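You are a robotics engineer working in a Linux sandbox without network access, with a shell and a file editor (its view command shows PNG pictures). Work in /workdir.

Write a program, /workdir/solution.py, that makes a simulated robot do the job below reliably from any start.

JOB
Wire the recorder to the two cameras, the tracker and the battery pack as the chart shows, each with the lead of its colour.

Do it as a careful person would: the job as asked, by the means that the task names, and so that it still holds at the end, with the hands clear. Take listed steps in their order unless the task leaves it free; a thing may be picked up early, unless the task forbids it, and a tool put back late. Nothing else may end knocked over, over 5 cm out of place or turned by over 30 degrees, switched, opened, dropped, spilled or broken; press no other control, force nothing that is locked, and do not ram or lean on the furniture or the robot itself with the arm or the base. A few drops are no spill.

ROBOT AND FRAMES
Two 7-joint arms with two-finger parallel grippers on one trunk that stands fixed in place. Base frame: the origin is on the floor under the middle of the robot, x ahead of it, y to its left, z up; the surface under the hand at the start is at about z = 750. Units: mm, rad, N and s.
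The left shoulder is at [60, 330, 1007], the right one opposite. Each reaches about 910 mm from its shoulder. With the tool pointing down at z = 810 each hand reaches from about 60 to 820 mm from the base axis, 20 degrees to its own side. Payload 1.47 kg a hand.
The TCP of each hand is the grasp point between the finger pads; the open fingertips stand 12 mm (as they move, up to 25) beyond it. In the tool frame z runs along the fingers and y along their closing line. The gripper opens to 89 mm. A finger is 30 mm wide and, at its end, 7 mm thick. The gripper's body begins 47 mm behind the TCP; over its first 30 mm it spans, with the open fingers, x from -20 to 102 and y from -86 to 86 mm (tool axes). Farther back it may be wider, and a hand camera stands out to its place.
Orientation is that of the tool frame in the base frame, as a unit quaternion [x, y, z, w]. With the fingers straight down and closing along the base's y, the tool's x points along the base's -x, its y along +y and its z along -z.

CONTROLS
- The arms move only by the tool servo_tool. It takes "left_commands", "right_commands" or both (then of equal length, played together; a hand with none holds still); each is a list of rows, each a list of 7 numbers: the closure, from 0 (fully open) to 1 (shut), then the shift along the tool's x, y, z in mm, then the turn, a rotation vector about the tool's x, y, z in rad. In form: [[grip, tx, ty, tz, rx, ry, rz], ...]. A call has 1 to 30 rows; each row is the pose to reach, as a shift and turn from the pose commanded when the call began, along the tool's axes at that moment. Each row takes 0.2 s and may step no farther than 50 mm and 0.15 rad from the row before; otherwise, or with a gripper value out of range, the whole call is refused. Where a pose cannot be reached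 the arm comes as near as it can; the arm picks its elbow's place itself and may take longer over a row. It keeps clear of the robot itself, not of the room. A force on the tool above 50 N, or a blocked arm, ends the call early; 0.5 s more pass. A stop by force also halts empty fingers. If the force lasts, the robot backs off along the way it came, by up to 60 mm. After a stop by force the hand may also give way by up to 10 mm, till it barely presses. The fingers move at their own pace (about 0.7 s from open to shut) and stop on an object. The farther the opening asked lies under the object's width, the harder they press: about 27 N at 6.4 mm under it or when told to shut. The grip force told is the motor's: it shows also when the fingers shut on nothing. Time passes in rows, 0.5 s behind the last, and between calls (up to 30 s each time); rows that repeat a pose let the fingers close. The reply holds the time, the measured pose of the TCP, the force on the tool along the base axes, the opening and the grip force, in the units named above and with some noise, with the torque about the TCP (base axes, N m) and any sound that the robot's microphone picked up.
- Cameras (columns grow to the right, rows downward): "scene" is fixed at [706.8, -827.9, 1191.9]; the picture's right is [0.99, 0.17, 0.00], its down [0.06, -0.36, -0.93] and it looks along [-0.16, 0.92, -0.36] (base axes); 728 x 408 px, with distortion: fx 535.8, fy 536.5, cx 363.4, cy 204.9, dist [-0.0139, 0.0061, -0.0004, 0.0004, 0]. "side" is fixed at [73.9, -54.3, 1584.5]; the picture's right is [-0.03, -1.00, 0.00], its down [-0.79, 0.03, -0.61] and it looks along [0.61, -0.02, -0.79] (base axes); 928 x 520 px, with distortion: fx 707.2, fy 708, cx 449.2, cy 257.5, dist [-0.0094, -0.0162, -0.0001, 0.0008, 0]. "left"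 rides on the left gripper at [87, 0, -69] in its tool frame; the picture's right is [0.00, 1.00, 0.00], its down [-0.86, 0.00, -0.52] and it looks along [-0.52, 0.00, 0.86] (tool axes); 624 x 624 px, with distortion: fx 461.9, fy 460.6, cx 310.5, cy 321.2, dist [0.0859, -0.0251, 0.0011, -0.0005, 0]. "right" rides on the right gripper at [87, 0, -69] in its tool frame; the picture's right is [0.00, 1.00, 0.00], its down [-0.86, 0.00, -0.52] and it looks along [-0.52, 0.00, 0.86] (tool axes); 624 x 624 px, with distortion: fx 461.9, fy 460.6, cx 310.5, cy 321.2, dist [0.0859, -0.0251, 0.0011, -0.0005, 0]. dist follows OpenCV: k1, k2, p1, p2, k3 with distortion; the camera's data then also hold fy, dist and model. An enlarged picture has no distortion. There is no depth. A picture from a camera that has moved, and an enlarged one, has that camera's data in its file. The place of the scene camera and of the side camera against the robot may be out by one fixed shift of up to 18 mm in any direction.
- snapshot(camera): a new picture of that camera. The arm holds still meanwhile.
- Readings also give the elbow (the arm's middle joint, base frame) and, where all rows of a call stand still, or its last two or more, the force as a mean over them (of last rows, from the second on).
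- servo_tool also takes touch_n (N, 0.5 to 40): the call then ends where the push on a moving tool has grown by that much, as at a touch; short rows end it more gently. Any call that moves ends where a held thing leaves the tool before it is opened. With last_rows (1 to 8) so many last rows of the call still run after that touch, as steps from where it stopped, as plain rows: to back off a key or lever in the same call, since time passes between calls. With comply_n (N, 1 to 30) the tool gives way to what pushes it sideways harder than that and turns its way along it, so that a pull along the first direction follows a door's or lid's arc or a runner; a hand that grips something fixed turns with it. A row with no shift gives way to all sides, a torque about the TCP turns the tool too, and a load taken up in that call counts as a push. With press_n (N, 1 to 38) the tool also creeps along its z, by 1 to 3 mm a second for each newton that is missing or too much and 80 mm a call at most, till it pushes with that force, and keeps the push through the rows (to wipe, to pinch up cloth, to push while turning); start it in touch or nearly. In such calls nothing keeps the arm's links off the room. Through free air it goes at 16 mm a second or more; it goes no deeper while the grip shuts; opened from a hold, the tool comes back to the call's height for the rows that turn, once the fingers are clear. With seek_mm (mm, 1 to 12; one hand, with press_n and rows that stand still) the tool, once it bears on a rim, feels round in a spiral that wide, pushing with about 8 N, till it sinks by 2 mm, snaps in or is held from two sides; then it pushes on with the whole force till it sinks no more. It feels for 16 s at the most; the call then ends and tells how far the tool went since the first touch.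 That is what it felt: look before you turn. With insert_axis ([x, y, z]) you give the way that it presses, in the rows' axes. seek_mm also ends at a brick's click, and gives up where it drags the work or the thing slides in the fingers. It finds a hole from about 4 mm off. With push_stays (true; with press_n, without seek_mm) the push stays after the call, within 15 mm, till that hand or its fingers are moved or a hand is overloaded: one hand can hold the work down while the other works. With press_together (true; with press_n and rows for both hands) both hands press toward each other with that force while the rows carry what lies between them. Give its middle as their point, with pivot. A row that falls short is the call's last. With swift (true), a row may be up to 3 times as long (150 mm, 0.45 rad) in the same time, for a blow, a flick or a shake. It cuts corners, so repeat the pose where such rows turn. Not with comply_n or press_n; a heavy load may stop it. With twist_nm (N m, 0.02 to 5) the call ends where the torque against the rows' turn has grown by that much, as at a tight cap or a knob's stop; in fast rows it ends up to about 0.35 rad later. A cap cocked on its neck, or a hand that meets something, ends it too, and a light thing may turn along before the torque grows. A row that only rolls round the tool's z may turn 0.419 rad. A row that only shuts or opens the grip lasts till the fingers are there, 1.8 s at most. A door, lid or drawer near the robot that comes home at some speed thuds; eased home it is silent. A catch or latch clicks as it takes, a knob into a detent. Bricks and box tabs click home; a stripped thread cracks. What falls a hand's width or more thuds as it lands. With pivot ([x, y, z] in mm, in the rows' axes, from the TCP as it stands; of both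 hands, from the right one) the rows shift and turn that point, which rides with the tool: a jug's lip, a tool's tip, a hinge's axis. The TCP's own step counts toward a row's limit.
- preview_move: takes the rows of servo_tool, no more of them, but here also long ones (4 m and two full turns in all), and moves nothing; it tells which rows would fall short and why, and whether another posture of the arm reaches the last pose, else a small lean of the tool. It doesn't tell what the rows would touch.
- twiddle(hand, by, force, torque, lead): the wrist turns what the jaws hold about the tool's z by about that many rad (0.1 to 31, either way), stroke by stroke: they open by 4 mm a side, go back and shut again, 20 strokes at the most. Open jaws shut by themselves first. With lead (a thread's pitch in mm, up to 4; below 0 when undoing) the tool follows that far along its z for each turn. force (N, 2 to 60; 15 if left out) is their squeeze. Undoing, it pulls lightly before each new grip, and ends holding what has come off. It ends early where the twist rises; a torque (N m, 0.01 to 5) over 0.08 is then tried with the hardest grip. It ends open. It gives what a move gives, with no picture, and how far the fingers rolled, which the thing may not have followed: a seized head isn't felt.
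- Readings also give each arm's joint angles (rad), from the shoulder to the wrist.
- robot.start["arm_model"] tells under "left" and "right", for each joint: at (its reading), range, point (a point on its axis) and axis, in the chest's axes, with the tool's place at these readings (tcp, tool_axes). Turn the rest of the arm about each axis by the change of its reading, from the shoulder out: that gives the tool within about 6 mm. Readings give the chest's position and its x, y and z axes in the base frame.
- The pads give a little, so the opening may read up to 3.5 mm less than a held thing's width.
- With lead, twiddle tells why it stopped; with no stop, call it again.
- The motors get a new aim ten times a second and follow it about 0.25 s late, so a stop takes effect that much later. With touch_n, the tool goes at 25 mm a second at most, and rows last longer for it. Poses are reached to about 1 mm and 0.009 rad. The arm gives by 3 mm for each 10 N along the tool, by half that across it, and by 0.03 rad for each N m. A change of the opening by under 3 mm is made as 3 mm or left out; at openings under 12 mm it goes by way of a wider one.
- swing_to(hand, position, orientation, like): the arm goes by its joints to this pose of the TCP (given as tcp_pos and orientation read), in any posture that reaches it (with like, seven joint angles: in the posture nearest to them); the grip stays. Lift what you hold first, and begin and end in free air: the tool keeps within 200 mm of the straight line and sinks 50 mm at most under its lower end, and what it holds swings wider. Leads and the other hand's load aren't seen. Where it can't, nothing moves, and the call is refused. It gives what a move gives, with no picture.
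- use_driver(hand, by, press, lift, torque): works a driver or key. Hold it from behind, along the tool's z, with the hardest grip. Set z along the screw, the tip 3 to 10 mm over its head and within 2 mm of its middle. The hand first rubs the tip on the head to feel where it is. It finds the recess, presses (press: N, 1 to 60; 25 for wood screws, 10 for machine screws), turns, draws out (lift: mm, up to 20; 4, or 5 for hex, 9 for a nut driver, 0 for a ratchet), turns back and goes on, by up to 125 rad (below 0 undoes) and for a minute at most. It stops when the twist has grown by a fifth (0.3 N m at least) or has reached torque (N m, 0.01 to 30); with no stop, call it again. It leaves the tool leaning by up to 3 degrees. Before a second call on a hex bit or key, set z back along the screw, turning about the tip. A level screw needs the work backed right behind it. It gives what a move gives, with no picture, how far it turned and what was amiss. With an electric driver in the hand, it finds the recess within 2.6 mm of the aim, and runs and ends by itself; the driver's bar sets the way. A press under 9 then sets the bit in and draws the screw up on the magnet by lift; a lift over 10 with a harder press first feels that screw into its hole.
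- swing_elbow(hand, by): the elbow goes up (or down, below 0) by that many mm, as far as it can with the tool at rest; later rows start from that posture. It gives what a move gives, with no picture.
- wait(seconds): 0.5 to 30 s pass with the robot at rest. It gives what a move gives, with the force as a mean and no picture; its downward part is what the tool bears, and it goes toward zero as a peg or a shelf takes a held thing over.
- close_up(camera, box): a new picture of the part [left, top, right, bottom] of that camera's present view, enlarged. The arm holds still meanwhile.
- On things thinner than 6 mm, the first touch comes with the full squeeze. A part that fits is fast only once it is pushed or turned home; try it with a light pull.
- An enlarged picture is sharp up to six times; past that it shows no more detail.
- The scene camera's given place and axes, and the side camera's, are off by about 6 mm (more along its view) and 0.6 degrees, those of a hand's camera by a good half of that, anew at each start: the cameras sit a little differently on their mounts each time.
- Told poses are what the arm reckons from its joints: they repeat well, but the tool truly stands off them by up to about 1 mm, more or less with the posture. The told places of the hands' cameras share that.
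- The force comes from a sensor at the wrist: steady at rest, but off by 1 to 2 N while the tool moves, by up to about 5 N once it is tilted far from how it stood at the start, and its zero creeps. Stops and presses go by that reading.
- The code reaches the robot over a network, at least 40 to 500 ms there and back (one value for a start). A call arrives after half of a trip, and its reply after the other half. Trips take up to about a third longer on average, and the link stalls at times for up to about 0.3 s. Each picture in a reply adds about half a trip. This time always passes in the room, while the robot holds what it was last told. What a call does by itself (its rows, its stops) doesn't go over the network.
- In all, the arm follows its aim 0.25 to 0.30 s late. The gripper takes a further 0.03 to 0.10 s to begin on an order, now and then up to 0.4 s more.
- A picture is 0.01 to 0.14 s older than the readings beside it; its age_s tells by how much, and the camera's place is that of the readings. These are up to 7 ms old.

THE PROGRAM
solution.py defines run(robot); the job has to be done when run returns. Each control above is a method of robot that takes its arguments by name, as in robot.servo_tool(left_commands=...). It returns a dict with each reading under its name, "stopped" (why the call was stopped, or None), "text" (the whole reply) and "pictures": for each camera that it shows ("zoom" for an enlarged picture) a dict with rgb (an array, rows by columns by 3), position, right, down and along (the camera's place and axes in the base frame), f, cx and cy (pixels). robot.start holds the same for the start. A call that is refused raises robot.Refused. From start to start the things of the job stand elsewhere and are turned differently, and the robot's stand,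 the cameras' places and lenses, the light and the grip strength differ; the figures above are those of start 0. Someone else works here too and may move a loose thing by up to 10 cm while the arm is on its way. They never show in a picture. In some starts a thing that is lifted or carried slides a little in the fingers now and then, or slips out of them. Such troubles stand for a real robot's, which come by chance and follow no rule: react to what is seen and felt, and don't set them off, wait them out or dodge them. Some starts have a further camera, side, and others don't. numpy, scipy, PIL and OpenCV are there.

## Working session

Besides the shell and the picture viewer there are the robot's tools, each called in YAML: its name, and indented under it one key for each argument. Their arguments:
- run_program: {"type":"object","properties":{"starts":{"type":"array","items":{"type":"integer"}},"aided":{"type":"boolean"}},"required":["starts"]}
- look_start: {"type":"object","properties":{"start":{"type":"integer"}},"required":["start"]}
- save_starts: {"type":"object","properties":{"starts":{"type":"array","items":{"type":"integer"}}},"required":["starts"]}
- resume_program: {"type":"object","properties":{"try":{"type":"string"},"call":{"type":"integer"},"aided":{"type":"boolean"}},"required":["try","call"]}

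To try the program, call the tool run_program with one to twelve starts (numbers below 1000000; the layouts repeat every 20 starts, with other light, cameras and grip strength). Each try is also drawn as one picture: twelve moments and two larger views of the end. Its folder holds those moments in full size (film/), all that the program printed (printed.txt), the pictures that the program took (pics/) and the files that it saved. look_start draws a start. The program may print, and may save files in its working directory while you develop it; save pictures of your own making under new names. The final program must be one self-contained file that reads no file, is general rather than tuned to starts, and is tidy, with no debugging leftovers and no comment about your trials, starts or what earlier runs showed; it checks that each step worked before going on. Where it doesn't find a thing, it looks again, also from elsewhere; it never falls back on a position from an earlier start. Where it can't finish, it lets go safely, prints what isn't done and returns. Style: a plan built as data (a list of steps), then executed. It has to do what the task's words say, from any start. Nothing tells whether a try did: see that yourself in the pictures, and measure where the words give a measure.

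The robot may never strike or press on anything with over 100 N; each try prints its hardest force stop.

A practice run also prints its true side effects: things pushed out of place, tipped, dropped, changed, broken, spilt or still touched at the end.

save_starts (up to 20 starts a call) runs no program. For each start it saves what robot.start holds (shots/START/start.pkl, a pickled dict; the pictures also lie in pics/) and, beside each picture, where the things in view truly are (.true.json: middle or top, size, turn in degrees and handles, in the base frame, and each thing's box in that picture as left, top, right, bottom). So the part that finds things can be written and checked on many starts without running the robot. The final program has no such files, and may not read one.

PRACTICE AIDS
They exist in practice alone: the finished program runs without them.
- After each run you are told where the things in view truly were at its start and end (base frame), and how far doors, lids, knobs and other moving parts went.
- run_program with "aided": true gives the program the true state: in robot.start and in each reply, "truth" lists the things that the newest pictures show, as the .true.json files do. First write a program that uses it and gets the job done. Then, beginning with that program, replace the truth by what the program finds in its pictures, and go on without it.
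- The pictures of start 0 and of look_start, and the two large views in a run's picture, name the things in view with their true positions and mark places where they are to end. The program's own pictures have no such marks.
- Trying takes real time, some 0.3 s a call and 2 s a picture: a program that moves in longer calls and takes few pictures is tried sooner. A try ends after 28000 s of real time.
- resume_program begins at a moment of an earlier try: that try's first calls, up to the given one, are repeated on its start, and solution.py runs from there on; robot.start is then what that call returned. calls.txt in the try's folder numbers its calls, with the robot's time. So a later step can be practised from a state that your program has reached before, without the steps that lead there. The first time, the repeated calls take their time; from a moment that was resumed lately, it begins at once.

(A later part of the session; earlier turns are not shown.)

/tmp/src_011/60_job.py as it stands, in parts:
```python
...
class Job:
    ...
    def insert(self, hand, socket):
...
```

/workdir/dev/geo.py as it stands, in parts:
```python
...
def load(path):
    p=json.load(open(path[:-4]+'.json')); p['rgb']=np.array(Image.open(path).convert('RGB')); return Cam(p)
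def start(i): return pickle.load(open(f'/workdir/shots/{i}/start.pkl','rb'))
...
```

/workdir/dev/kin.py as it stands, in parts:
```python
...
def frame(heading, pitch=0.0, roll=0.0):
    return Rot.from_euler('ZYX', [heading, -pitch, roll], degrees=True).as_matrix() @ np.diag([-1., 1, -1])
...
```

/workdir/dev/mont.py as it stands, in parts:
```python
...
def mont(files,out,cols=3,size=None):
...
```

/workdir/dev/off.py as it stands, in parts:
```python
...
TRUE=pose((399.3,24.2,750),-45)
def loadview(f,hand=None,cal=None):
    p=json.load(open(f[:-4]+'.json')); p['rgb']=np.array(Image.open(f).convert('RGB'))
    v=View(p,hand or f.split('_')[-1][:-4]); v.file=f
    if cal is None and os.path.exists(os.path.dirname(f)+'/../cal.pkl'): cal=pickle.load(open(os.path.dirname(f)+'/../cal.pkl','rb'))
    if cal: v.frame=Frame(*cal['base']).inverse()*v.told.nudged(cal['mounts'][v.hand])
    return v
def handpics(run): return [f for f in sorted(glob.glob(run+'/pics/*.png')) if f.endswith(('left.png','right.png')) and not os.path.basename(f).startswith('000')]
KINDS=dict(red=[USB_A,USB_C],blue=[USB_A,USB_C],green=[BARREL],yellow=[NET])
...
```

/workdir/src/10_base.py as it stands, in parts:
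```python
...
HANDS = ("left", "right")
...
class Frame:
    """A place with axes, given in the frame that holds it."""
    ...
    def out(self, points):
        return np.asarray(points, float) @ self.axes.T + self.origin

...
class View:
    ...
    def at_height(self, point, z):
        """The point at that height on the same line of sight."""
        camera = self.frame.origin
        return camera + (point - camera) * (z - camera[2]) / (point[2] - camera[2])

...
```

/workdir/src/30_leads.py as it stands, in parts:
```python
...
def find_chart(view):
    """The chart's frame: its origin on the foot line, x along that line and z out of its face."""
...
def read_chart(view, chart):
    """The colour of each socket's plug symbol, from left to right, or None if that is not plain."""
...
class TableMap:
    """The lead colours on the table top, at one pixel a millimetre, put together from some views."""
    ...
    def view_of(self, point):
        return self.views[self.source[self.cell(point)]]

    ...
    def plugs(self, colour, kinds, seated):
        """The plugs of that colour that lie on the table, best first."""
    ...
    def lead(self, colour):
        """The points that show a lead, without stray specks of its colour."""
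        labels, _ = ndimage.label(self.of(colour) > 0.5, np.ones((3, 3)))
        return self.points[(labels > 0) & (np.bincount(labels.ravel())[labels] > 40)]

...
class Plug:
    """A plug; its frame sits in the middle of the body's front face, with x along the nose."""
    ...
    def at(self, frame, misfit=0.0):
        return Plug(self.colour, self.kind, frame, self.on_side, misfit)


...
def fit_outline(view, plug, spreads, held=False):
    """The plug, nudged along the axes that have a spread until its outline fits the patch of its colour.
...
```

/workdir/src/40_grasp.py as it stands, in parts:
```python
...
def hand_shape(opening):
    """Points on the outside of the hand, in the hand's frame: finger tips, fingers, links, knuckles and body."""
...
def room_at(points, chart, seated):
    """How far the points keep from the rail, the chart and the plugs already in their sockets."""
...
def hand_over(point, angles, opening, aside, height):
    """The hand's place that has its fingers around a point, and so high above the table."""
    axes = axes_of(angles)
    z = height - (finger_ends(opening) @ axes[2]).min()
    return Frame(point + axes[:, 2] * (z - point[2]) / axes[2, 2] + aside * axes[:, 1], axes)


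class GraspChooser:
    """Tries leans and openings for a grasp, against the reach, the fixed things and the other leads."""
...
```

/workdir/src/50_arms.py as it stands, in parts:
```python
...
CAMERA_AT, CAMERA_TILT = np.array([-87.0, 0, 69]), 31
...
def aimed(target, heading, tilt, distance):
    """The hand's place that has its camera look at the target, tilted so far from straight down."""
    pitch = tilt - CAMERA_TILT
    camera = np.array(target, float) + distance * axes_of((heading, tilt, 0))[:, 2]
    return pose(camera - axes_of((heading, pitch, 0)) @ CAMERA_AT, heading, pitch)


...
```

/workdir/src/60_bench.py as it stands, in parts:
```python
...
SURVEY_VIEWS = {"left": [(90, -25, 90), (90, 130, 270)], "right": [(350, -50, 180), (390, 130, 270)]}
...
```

run_program:
  starts: [12,9]
  aided: true

```text
start 12: the program ran to its end; ended at 742 s after 437 calls; force stops 0; side effects: none; picture: runs/017_start12/film.png
truly, at the start (base frame, mm): yellow lead middle [638.0, 31.0, 753.0]; yellow plug middle [780.0, -99.0, 757.0], turned -132.0 degrees; yellow plug middle [496.0, 161.0, 757.0], turned 48.0 degrees; red lead middle [669.0, -118.0, 753.0]; red plug middle [520.0, 1.0, 758.0], turned 52.0 degrees; red plug middle [818.0, -236.0, 755.0], turned -128.0 degrees; blue lead middle [707.0, 54.0, 752.0]; blue plug middle [839.0, -83.0, 755.0], turned -136.0 degrees; blue plug middle [575.0, 190.0, 755.0], turned 44.0 degrees; green lead middle [581.0, -75.0, 752.0]; green plug middle [446.0, 60.0, 756.0], turned 45.0 degrees; green plug middle [716.0, -210.0, 756.0], turned -135.0 degrees
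truly, at the end (base frame, mm): yellow lead middle [384.0, -115.0, 767.0]; yellow plug middle [507.0, -101.0, 786.0], turned -45.0 degrees; yellow plug middle [391.0, 16.0, 786.0], turned -45.0 degrees; red lead middle [527.0, -259.0, 768.0]; red plug middle [534.0, -131.0, 786.0], turned -45.0 degrees; red plug middle [646.0, -245.0, 787.0], turned -45.0 degrees; blue lead middle [442.0, -174.0, 768.0]; blue plug middle [562.0, -159.0, 786.0], turned -45.0 degrees; blue plug middle [448.0, -47.0, 786.0], turned -45.0 degrees; green lead middle [581.0, -75.0, 752.0]; green plug middle [446.0, 60.0, 756.0], turned 45.0 degrees; green plug middle [716.0, -210.0, 756.0], turned -135.0 degrees; shipping label middle [877.0, -340.0, 825.0], turned -45.0 degrees; camera box middle [785.0, -439.0, 771.0], turned -41.0 degrees; label feeder middle [895.0, -321.0, 787.0], turned -45.0 degrees; return carton left bottom flap middle [905.0, -594.0, 759.0], turned to 0.0 degrees (shut 90.0, open 0.0)
truly, parts that move: return carton left bottom flap turns from 90 (shut) to 0 (open) degrees: 0 at the start, 0 to 0 on the way, 0 at the end; return carton left wall turns from 90 (shut) to 0 (open) degrees: 2 at the start, 2 to 2 on the way, 2 at the end
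find the rail
read the chart
look over the table
lay the yellow lead ready
take one of its plugs
take its other plug
carry it over the rail
plug it into the tracker socket
plug it into the recorder NET socket
check the sockets and look over the table
lay the blue lead ready
take one of its plugs
take its other plug
carry it over the rail
plug it into the camera B socket
plug it into the recorder CAM B socket
check the sockets and look over the table
lay the red lead ready
take one of its plugs
take its other plug
carry it over the rail
plug it into the recorder CAM A socket
plug it into the camera A socket
check the sockets and look over the table
lay the green lead ready
Planning anew: there is no room to pinch the green lead.
look over the table
lay the green lead ready
Planning anew: there is no room to pinch the green lead.
look over the table
lay the green lead ready
Planning anew: there is no room to pinch the green lead.
look over the table
lay the green lead ready
Planning anew: there is no room to pinch the green lead.
Not done. Still empty: recorder POWER, battery
real 512 calls 437

start 9: the program ran to its end; ended at 1057 s after 726 calls; force stops 0; side effects: none; picture: runs/017_start9/film.png
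truly, at the start (base frame, mm): yellow lead middle [639.0, 25.0, 753.0]; yellow plug middle [787.0, -89.0, 757.0], turned -122.0 degrees; yellow plug middle [497.0, 150.0, 757.0], turned 53.0 degrees; red lead middle [613.0, -93.0, 752.0]; red plug middle [473.0, 36.0, 755.0], turned 47.0 degrees; red plug middle [753.0, -221.0, 755.0], turned -133.0 degrees; blue lead middle [749.0, 3.0, 752.0]; blue plug middle [889.0, -126.0, 755.0], turned -133.0 degrees; blue plug middle [610.0, 132.0, 755.0], turned 47.0 degrees; green lead middle [722.0, -67.0, 753.0]; green plug middle [586.0, 61.0, 757.0], turned 46.0 degrees; green plug middle [852.0, -204.0, 756.0], turned -136.0 degrees
truly, at the end (base frame, mm): yellow lead middle [385.0, -116.0, 767.0]; yellow plug middle [507.0, -101.0, 786.0], turned -45.0 degrees; yellow plug middle [391.0, 15.0, 785.0], turned -44.0 degrees; red lead middle [528.0, -259.0, 766.0]; red plug middle [534.0, -131.0, 786.0], turned -45.0 degrees; red plug middle [646.0, -245.0, 784.0], turned -44.0 degrees; blue lead middle [748.0, 3.0, 752.0]; blue plug middle [889.0, -126.0, 755.0], turned -133.0 degrees; blue plug middle [606.0, 128.0, 755.0], turned 51.0 degrees; green lead middle [592.0, -318.0, 765.0]; green plug middle [591.0, -187.0, 786.0], turned -44.0 degrees; green plug middle [708.0, -304.0, 786.0], turned -44.0 degrees; shipping label middle [877.0, -340.0, 825.0], turned -45.0 degrees; camera box middle [785.0, -439.0, 771.0], turned -41.0 degrees; label feeder middle [895.0, -321.0, 787.0], turned -45.0 degrees; return carton left bottom flap middle [905.0, -594.0, 759.0], turned to 0.0 degrees (shut 90.0, open 0.0)
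truly, parts that move: return carton left bottom flap turns from 90 (shut) to 0 (open) degrees: 0 at the start, 0 to 0 on the way, 0 at the end; return carton left wall turns from 90 (shut) to 0 (open) degrees: 2 at the start, 2 to 2 on the way, 2 at the end
find the rail
read the chart
look over the table
lay the red lead ready
take one of its plugs
take its other plug
carry it over the rail
plug it into the recorder CAM A socket
plug it into the camera A socket
check the sockets and look over the table
lay the blue lead ready
take one of its plugs
Planning anew: the blue plug could not be gripped.
look over the table
lay the blue lead ready
take one of its plugs
Planning anew: the blue plug could not be gripped.
look over the table
lay the green lead ready
take one of its plugs
take its other plug
Planning anew: the green plug could not be gripped.
take its other plug
carry it over the rail
plug it into the recorder POWER socket
plug it into the battery socket
check the sockets and look over the table
lay the yellow lead ready
take one of its plugs
take its other plug
carry it over the rail
plug it into the tracker socket
plug it into the recorder NET socket
check the sockets and look over the table
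lay the blue lead ready
take one of its plugs
Planning anew: the blue plug could not be gripped.
Not done. Still empty: camera B, recorder CAM B
real 729 calls 726
```

```bash
cd /workdir; cat > dev/lg.sh <<'E'
#!/bin/bash
grep -E "^(${2:-TROUBLE|GRIP|SLIDE|END|TOW|GRASP|RECOV|EFFORT})" /workdir/runs/$1/log.txt | sed -E 's/np.float64//g; s/([0-9]\.[0-9]{2})[0-9]+/\1/g; s/  */ /g' | cut -c1-${3:-150}
E
dev/lg.sh 017_start12 | head -40; echo; dev/lg.sh 017_start9 | head -80
```

```text
EFFORT {'red': 55, 'green': 55, 'blue': (33.00), 'yellow': (20.53)}
GRASP [-21.37 165.85 25.9 ] [-177.31 -0. 0. ] 27 -6.89
GRIP left network 16.1 [ 19.47 0. -19.8 ] -0.9 0.12 [ 0.71 0.19 -0.99] [0.29 0.82 0. ] 0.1
TOW [354.82 182.9 7. ] [258.23 157.02 7. ] 195
GRASP [255.05 157.19 25.9 ] [-166.66 -0. 0. ] 27 -6.89
GRIP right network 16.1 [-19.97 -0. -19.08] 0.5 0.15 [-1.15 -0.29 -1.56] [179.85 -3.55 0. ] 0.1
SLIDE left [ 0.22 0. -0.06] 0.84 0.11
END True True [-0.23 14. 35.83] [0.06 3.18 1.1 ]
SLIDE right [ 0.07 -0. -0.17] -0.19 0.11
END False False [165.14 -0.63 33.56] [0.35 0.07 0.1 ]
END False False [165.08 -1.37 33.32] [0.07 0.5 0. ]
END True True [165.21 14.31 36. ] [ 1.75 6.72 -4.8 ]
GRASP [ 10.61 240.54 27.2 ] [178.86 -0. -4. ] 25 -2.3
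GRIP left USB-C 14.3 [ 19.7 -0. -22.07] -0.9 0.2 [ 0.04 -0.07 -1.04] [-0.22 -0.54 -0. ] 0.2
TOW [387.77 235.17 5.5 ] [233.7 163.32 5.5 ] 205
GRASP [228.82 161.39 25.9 ] [-156.86 -0. 0. ] 28 -7.2
GRIP right USB-A 16.7 [-19.32 -0. -21.06] 0.8 0.12 [-0.89 -0.38 -0.6 ] [-179.95 -1.4 0. ] 0.11
SLIDE left [-0.32 0. 0.16] 0.36 0.14
END True True [84.82 7.26 35.74] [-3.12 2.12 2.3 ]
SLIDE right [ 0.32 0. -0.26] 0.03 0.11
END True True [244.94 10.87 35.96] [ 1.61 7.29 -3.4 ]
GRASP [325.25 85.5 25.9 ] [180. -0. 0.] 20 40.40
GRASP [121.82 84.29 32.26] [-163.79 16. 12. ] 23 47.50
GRIP left USB-A 17.2 [ 19.07 -0. -34.23] 0.8 0.19 [1.09 0.32 0.57] [ 0.25 -13.57 0.07] 0.11
TOW [480.19 117.85 5. ] [340.19 117.85 5. ] 180
GRASP [337.08 116.46 25.9 ] [177.78 -0. 0. ] 25 -6.3
GRIP right USB-C 14.1 [-19.81 0. -21.47] -0.7 0.2 [-1.54 -0.31 -1.51] [179.83 -6.86 -0. ] 0.1
SLIDE left [-1.61 0. 1. ] -1.28 0.14
END True True [204.87 8.63 35.28] [-1.13 1.55 -1. ]
SLIDE right [-0.29 0. 0.2 ] -0.24 0.10
END True True [364.99 6.64 36.08] [ 3.59 6.58 -3. ]
TROUBLE there is no room to pinch the green lead
EFFORT {'green': 80}
TROUBLE there is no room to pinch the green lead
EFFORT {'green': 105}
TROUBLE there is no room to pinch the green lead
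EFFORT {'green': 130}
TROUBLE there is no room to pinch the green lead

EFFORT {'red': 55, 'green': (17.87), 'blue': 55, 'yellow': (22.16)}
GRASP [42.5 63.3 30.74] [180. -0. 4.] 32 2.32
GRASP [ 50.77 126.71 25.9 ] [176.98 -0. 0. ] 28 -7.2
GRIP left USB-A 16.7 [ 19.76 0. -21.17] -1.0 0.1 [-0.4 -0.39 -0.4 ] [ 0.47 0.39 -0. ] 0.09
TOW [424.98 76.46 5. ] [289.75 112.7 5. ] 165
GRASP [286.16 115.08 25.9 ] [163.09 -0. 0. ] 20 -4.8
GRIP right USB-C 14.1 [-20.49 0. -21.45] 0.4 0.12 [-1.12 -0.62 -0.58] [179.95 -2. 0. ] 0.11
SLIDE left [-1.21 0. 0.86] 0.60 0.11
END True True [204.43 7.22 36.31] [-2.54 1.29 4.6 ]
SLIDE right [ 0.1 -0. 0.34] 2.68 0.11
END False False [365.08 -1.33 34.73] [-0.21 0.36 -0.1 ]
END False False [364.94 -0.9 33.53] [-0. -0.14 0. ]
END False False [365.76 -0.57 37.41] [-0.21 0.07 -0.3 ]
END False False [367.58 -2.21 34.71] [-0.14 -0.14 -0.1 ]
END True True [363.93 6.85 35.96] [ 3.22 4.57 -0.7 ]
GRASP [ 74.98 224.97 27.1 ] [ 2. -0. 4.] 22 -1.39
GRASP [ 74.5 224.78 27.1 ] [ 2.46 -0. 4. ] 22 -1.39
GRASP [ 74.16 224.1 27.1 ] [2.45 0. 4. ] 22 -1.39
GRASP [ 74.24 224.07 27.1 ] [ 2.77 -0. 4. ] 22 -1.39
GRASP [ 74.27 223.05 27.1 ] [ 3.05 -0. 4. ] 22 -1.39
TROUBLE the blue plug could not be gripped
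EFFORT {'green': (17.86), 'blue': 80, 'yellow': (22.16)}
GRASP [ 74.68 222.47 27.1 ] [ 2.98 -0. 4. ] 22 -1.39
GRASP [ 74.76 222.22 27.1 ] [ 3.24 -0. 4. ] 22 -1.39
GRASP [ 74.94 222.18 27.1 ] [3.63 0. 4. ] 22 -1.39
GRASP [ 74.61 222.02 27.1 ] [ 3.97 -0. 4. ] 22 -1.39
GRASP [ 74.83 221.45 27.1 ] [ 3.7 -0. 4. ] 22 -1.39
TROUBLE the blue plug could not be gripped
EFFORT {'green': (17.87), 'blue': 105, 'yellow': (22.16)}
GRASP [113.48 158.38 25.9 ] [-178.59 -0. 0. ] 19 -4.5
GRIP left barrel 12.7 [ 19.88 -0. -20.33] -0.9 0.12 [ 0.63 -0.74 -1.22] [0.08 0.14 0. ] 0.09
TOW [484.86 159.16 6.5 ] [339.97 120.33 6.5 ] 195
TOW [343.82 123.75 6.5 ] [323.82 123.75 6.5 ] 180
TOW [329.22 120.89 6.5 ] [309.22 120.89 6.5 ] 180
GRASP [308.82 118.78 25.9 ] [175.31 -0. 0. ] 20 45.2
GRASP [307.65 118.12 25.9 ] [178.06 -0. 0. ] 20 46.2
GRASP [305.5 120.72 25.9 ] [175.09 -0. 0. ] 19 47.5
GRASP [303.63 119.56 25.9 ] [176.42 -0. 0. ] 20 47.2
GRASP [302.47 119.91 25.9 ] [176.25 -0. 0. ] 20 48.2
TROUBLE the green plug could not be gripped
EFFORT {'green': (42.87), 'blue': 105, 'yellow': (22.16)}
TOW [306. 115. 0.] [286. 115. 0.] 180
TOW [287.11 119.14 6.5 ] [267.11 119.14 6.5 ] 180
TOW [272.56 115.61 6.5 ] [252.87 112.14 6.5 ] 190
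GRASP [244.98 103.47 28.3 ] [-174.56 -0. 8. ] 24 44.0
GRIP right barrel 13.1 [-20.05 0. -24.4 ] -6.4 0.26 [ 3.16 -0.78 -3.21] [-179.36 -11.6 0.01] 0.09
GRASP [235.23 123.71 27.17] [-166.26 -0. -4. ] 20 3.19
GRIP right barrel 13.1 [-19.42 0. -22.89] 0.0 0.12 [-0.21 -0.33 -1.08] [179.63 -2.35 -0. ] 0.11
SLIDE left [-0.01 0. -1.3 ] -0.27 0.10
END True True [284.83 8.14 36.14] [-2.03 3.06 0.5 ]
SLIDE right [ 0.32 -0. -0.44] -0.35 0.10
END True True [449.43 10.88 36.36] [ 3.09 6.27 -4.4 ]
GRASP [-23.09 160.73 25.9 ] [145.51 -0. 0. ] 27 -6.89
GRIP left network 16.0 [ 20.33 -0. -19.53] -1.5 0.19 [ 0.78 -0.51 -1.79] [0.28 0.28 0. ] 0.13
TOW [286.45 149.39 8. ] [266.45 149.39 8. ] 180
GRASP [262.3 151.63 25.9 ] [178.72 -0. 0. ] 27 -6.89
GRIP right network 16.0 [-20.01 0. -19.78] 0.2 0.13 [-0.54 -0.53 -1.42] [179.84 -2.87 -0. ] 0.1
SLIDE left [-0.15 0. 0.7 ] 3.81 0.13
END True True [-0.3 13.87 36.99] [-1.18 2.91 2.5 ]
SLIDE right [-0.13 -0. -0.28] -0.48 0.15
END True True [163.92 16.36 35.57] [ 1.18 6.07 -2. ]
GRASP [ 74.88 221.16 27.1 ] [ 3.61 -0. 4. ] 22 -1.39
GRASP [ 74.43 221.68 27.1 ] [ 4.14 -0. 4. ] 22 -1.39
GRASP [ 74.84 221.86 27.1 ] [4.62 0. 4. ] 22 -1.39
GRASP [ 74.62 221.02 27.1 ] [ 4.85 -0. 4. ] 22 -1.39
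GRASP [ 74.47 220.1 27.1 ] [ 5.13 -0. 4. ] 22 -1.39
TROUBLE the blue plug could not be gripped
```

```bash
cd /workdir; dev/lg.sh 017_start9 'LEAD' 200 | head -8;  grep -nE 'SEEN|GRASP|snapshot|look_from<look_at_plug \{|jaws<close_on' runs/017_start9/log.txt | sed -E 's/\| R .*//; s/\[[-0-9. ]*\] F.* w/ w/; s/ q\[.*//' | cut -c1-150 | sed -n '18,26p;62,84p'; ls runs/017_start9/pics | grep png | tr '\n' ' ' | cut -c1-1500
```

```text
LEAD red [('USB-A', array([44., 61., 6.]), -178, False, (0.1)), ('USB-C', array([428., 76., 5.]), 2, False, (0.08))] {}
LEAD green [('barrel', array([108., 157., 6.]), -179, False, (0.08)), ('barrel', array([485., 159., 6.]), -1, False, (0.08))] {'yellow': 4}
LEAD blue [('USB-A', array([ 74., 223., 8.]), -179, True, (0.11)), ('USB-A', array([456., 240., 6.]), 3, False, (0.13))] {}
LEAD yellow [('network', array([-16., 158., 7.]), -173, False, (0.11)), ('network', array([356., 194., 7.]), 13, False, (0.09))] {'green': 4}
LEAD red [('USB-A', array([ 46., 126., 6.]), 177, False, (0.06)), ('USB-C', array([425., 76., 5.]), -5, False, (0.08))] {}
LEAD green [('barrel', array([108., 157., 6.]), -179, False, (0.08)), ('barrel', array([485., 159., 6.]), -1, False, (0.08))] {'yellow': 4}
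LEAD blue [('USB-A', array([ 74., 223., 8.]), -179, True, (0.12)), ('USB-A', array([456., 240., 6.]), 3, False, (0.12))] {}
LEAD yellow [('network', array([-16., 158., 7.]), -173, False, (0.12)), ('network', array([356., 194., 7.]), 13, False, (0.09))] {'green': 5}
346:GRASP [ 74.98 224.97  27.1 ] [ 2. -0.  4.] 22 -1.3999999999999995
347:315s 216 jaws<close_on<pick  
351:323s 220 jaws<close_on<pick  
356:329s 225 rest<look_from<look_at_plug {'seconds': 0.5} | L [-139.2 37.1 259.7]  w88.7/0
359:SEEN blue USB-A True [ 68.95 225.84   8.5 ] -177.54294385623547 0.1791898901458081
360:GRASP [ 74.5  224.78  27.1 ] [ 2.46 -0.    4.  ] 22 -1.3999999999999995
361:331s 227 jaws<close_on<pick  
365:340s 231 jaws<close_on<pick  
370:345s 236 rest<look_from<look_at_plug {'seconds': 0.5} | L [-139.2 37.1 259.7]  w88.7/0
509:SEEN blue USB-A True [ 69.26 222.39   8.5 ] -176.2979692526467 0.1704132247600957
510:GRASP [ 74.83 221.45  27.1 ] [ 3.7 -0.   4. ] 22 -1.3999999999999995
511:505s 339 jaws<close_on<pick  
515:513s 343 jaws<close_on<pick  
555:565s 369 rest<look_from<look_at_plug {'seconds': 0.5} | L [109.0 155.4 134.0]  w34.8/0
558:SEEN green barrel False [107.48 158.23   6.5 ] -178.5934769773829 0.08365753067387743
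559:GRASP [113.48 158.38  25.9 ] [-178.59   -0.      0.  ] 19 -4.5
560:566s 371 jaws<close_on<pick  | L [108.7 155.5 134.2]  w18.8/0
564:573s 375 jaws<close_on<pick  | L [113.5 156.8 26.4]  w12.7/28
575:585s 382 rest<look_from<look_at_plug {'seconds': 0.5} | L [41.7 38.7 210.4]  w12.7/28
578:SEEN green barrel False [343.82 123.75   6.5 ] 12.8853816667323 0.08262173489269875
584:594s 388 rest<look_from<look_at_plug {'seconds': 0.5} | L [14.5 122.3 210.1]  w12.7/28
587:SEEN green barrel False [329.22 120.89   6.5 ] -3.2298099813259866 0.08357675505333996
593:601s 394 rest<look_from<look_at_plug {'seconds': 0.5} | L [-0.4 118.5 210.1]  w12.7/28
596:SEEN green barrel False [315.15 120.59   6.5 ] -4.68347289742666 0.08304484991439885
599:605s 398 rest<look_from<look_at_plug {'seconds': 0.5} | L [-0.4 118.5 210.1]  w12.7/28
602:SEEN green barrel False [314.97 120.28   6.5 ] -4.691048596044322 0.08444294596138875
603:GRASP [308.82 118.78  25.9 ] [175.31  -0.     0.  ] 20 45.2
604:607s 400 jaws<close_on<pick  
612:618s 408 rest<look_from<look_at_plug {'seconds': 0.5} | L [-0.4 118.5 210.1]  w12.7/28
615:SEEN green barrel False [313.71 119.92   6.5 ] -1.9420087230285765 0.0848927265727119
616:GRASP [307.65 118.12  25.9 ] [178.06  -0.     0.  ] 20 46.2
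617:620s 410 jaws<close_on<pick  
000_left.png 000_right.png 000_scene.png 000_side.png 008_right.png 013_right.png 017_right.png 020_right.png 025_left.png 029_left.png 033_left.png 036_left.png 040_left.png 044_left.png 049_left.png 054_right.png 058_right.png 081_left.png 086_left.png 091_right.png 094_right.png 101_left.png 109_zoom.png 116_right.png 119_right.png 129_zoom.png 136_zoom.png 161_zoom.png 227_left.png 232_left.png 238_right.png 242_right.png 250_right.png 261_right.png 273_right.png 285_right.png 298_right.png 313_left.png 317_left.png 324_right.png 327_right.png 334_right.png 345_right.png 357_right.png 368_right.png 381_right.png 396_left.png 400_left.png 407_right.png 410_right.png 415_left.png 423_zoom.png 429_right.png 435_right.png 441_right.png 446_right.png 456_right.png 466_right.png 477_right.png 487_right.png 506_right.png 512_right.png 519_right.png 523_right.png 530_zoom.png 539_right.png 546_zoom.png 553_zoom.png 577_zoom.png 602_left.png 606_left.png 612_right.png 616_right.png 621_left.png 628_zoom.png 634_right.png 637_right.png 644_zoom.png 651_zoom.png 676_zoom.png 705_left.png 709_left.png 715_right.png 718_right.png 725_right.png 737_right.png 748_right.png 761_right.png 772_right.png 
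```

```bash
cd /workdir; cat dev/mont.py; python3 - <<'E'
import sys; sys.path.insert(0,'dev')
from PIL import Image
fs=['017_start9/pics/049_left','017_start9/pics/250_right','017_start9/pics/429_right','017_start9/pics/446_right','017_start9/pics/519_right','017_start9/pics/539_right']
ims=[Image.open(f'runs/{f}.png').convert('RGB').resize((480,480)) for f in fs]
W=Image.new('RGB',(1440,960))
for k,i in enumerate(ims): W.paste(i,(480*(k%3),480*(k//3)))
W.save('v/m.png')
E
```

```text
import sys,numpy as np,cv2
from PIL import Image
def mont(files,out,cols=3,size=None):
    ims=[]
    for f in files:
        im=np.array(Image.open(f).convert('RGB')) if isinstance(f,str) else f.copy()
        if size: im=cv2.resize(im,(size,int(size*im.shape[0]/im.shape[1])),interpolation=cv2.INTER_AREA if size<im.shape[1] else cv2.INTER_CUBIC)
        if isinstance(f,str): cv2.putText(im,f.split('/')[-1][:-4],(5,18),0,0.55,(255,0,255),2)
        ims.append(im)
    h=max(i.shape[0] for i in ims); w=max(i.shape[1] for i in ims)
    rows=-(-len(ims)//cols); M=np.zeros((rows*h,cols*w,3),np.uint8)
    for k,im in enumerate(ims):
        M[k//cols*h:k//cols*h+im.shape[0],k%cols*w:k%cols*w+im.shape[1]]=im
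    Image.fromarray(M).save(out)
if __name__=='__main__':
    mont(sys.argv[4:],sys.argv[1],int(sys.argv[2]),int(sys.argv[3]) or None)
```

View /workdir/v/m.png

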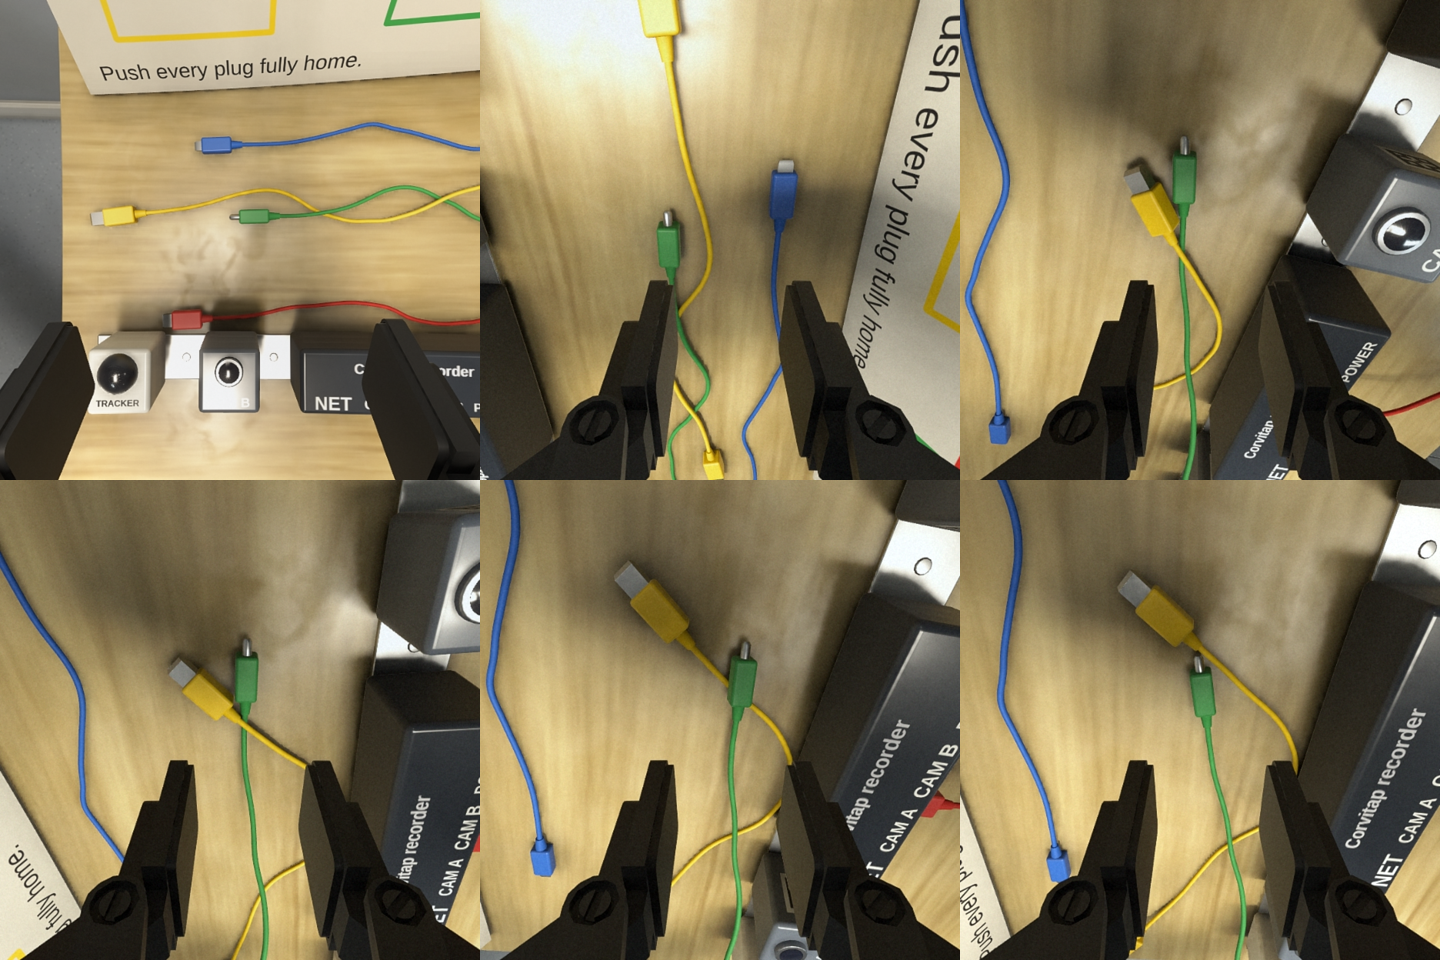

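```bash
cd /workdir; cat >> dev/off.py <<'E'
def LOG(*a): pass
class FakeArms(Arms):
    def __init__(s):
        st=pickle.load(open('/workdir/shots/0/start.pkl','rb')); s.base=TRUE
        s.shoulders={h:np.array(st['chest position'])+st['arm_model'][h]['point'][0] for h in HANDS}; s.held={}
def surveys(run):
    """groups of four survey pictures, found by camera place"""
    want=[aimed((u,v,0),hd,0,340).out(CAMERA_AT) for h in HANDS for u,v,hd in SURVEY_VIEWS[h]]; out=[]; cur=[]
    for f in handpics(run):
        v=loadview(f)
        if np.linalg.norm(v.frame.origin-want[len(cur)])<40: cur.append(v)
        else: cur=[]
        if len(cur)==4: out.append(cur); cur=[]
    return out
def chart_of(run):
    for f in handpics(run)[7:11]:
        c=find_chart(loadview(f))
        if c and read_chart(loadview(f),c): return c
E
cat > /tmp/a.py <<'E'
exec(open('/workdir/dev/off.py').read())
for run in ('runs/017_start9','runs/017_start12'):
    ch=chart_of(run); sv=surveys(run); tm=TableMap(sv[0],ch)
    for colour in ('red','blue'):
        for p in sorted(tm.plugs(colour,KINDS[colour],[])[:2],key=lambda p:p.middle[0]):
            v=tm.view_of(p.middle); res=[]
            for kind in KINDS[colour]:
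                for side in (False,True):
                    q=Plug(colour,kind,p.frame,side); q=q.at(Frame(v.at_height(p.frame.origin,q.tall/2),p.frame.axes))
                    res.append(fit_outline(v,q,[10,10,0,0,0,30]).misfit)
            print(run[-7:],colour,p.middle.round(),np.array(res).round(3).tolist())
tm=TableMap(sv[-1],ch); lead=tm.lead('green'); print(len(lead))
for u in (30,42.5,55,125,165,325,407): l=lead[abs(lead[:,0]-u)<.7]; print(u,l[:,1])
gc=GraspChooser(FakeArms(),tm,ch,[])
for op in (12,14,16):
  for v in (57,58,59,60): pl=hand_over(np.array([42.5,v,5]),(180,0,0),op,0,1.2); print(op,v,room_at(pl.out(hand_shape(op)),ch,[]).round(1),end='; ')
mont([sv[-1][1].file,sv[-1][3].file],'v/m.png',2)
E
python3 /tmp/a.py
```

```text
_start9 red [ 46. 126.   6.] [0.06, 0.388, 0.231, 0.385]
_start9 red [425.  76.   5.] [0.265, 0.171, 0.081, 0.253]
_start9 blue [ 74. 223.   8.] [0.358, 0.119, 0.156, 0.163]
_start9 blue [456. 240.   6.] [0.123, 0.276, 0.189, 0.38]
start12 red [100.  68.   6.] [0.115, 0.35, 0.292, 0.353]
start12 red [481. 113.   5.] [0.243, 0.222, 0.081, 0.28]
start12 blue [  4. 241.   5.] [0.336, 0.132, 0.126, 0.171]
start12 blue [388. 235.   6.] [0.14, 0.237, 0.186, 0.363]
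1968
30 [55. 56. 57. 58. 59.]
42.5 [56. 56. 57. 57. 58. 58. 59. 59.]
55 [56. 57. 58. 59.]
125 [67. 68. 69. 70.]
165 [68. 69. 70. 71.]
325 [58. 59. 60.]
407 []
12 57 -1.0; 12 58 0.0; 12 59 1.0; 12 60 2.0; 14 57 -1.8; 14 58 -1.0; 14 59 0.0; 14 60 1.0; 16 57 -1.8; 16 58 -1.8; 16 59 -1.0; 16 60 0.0; 
```

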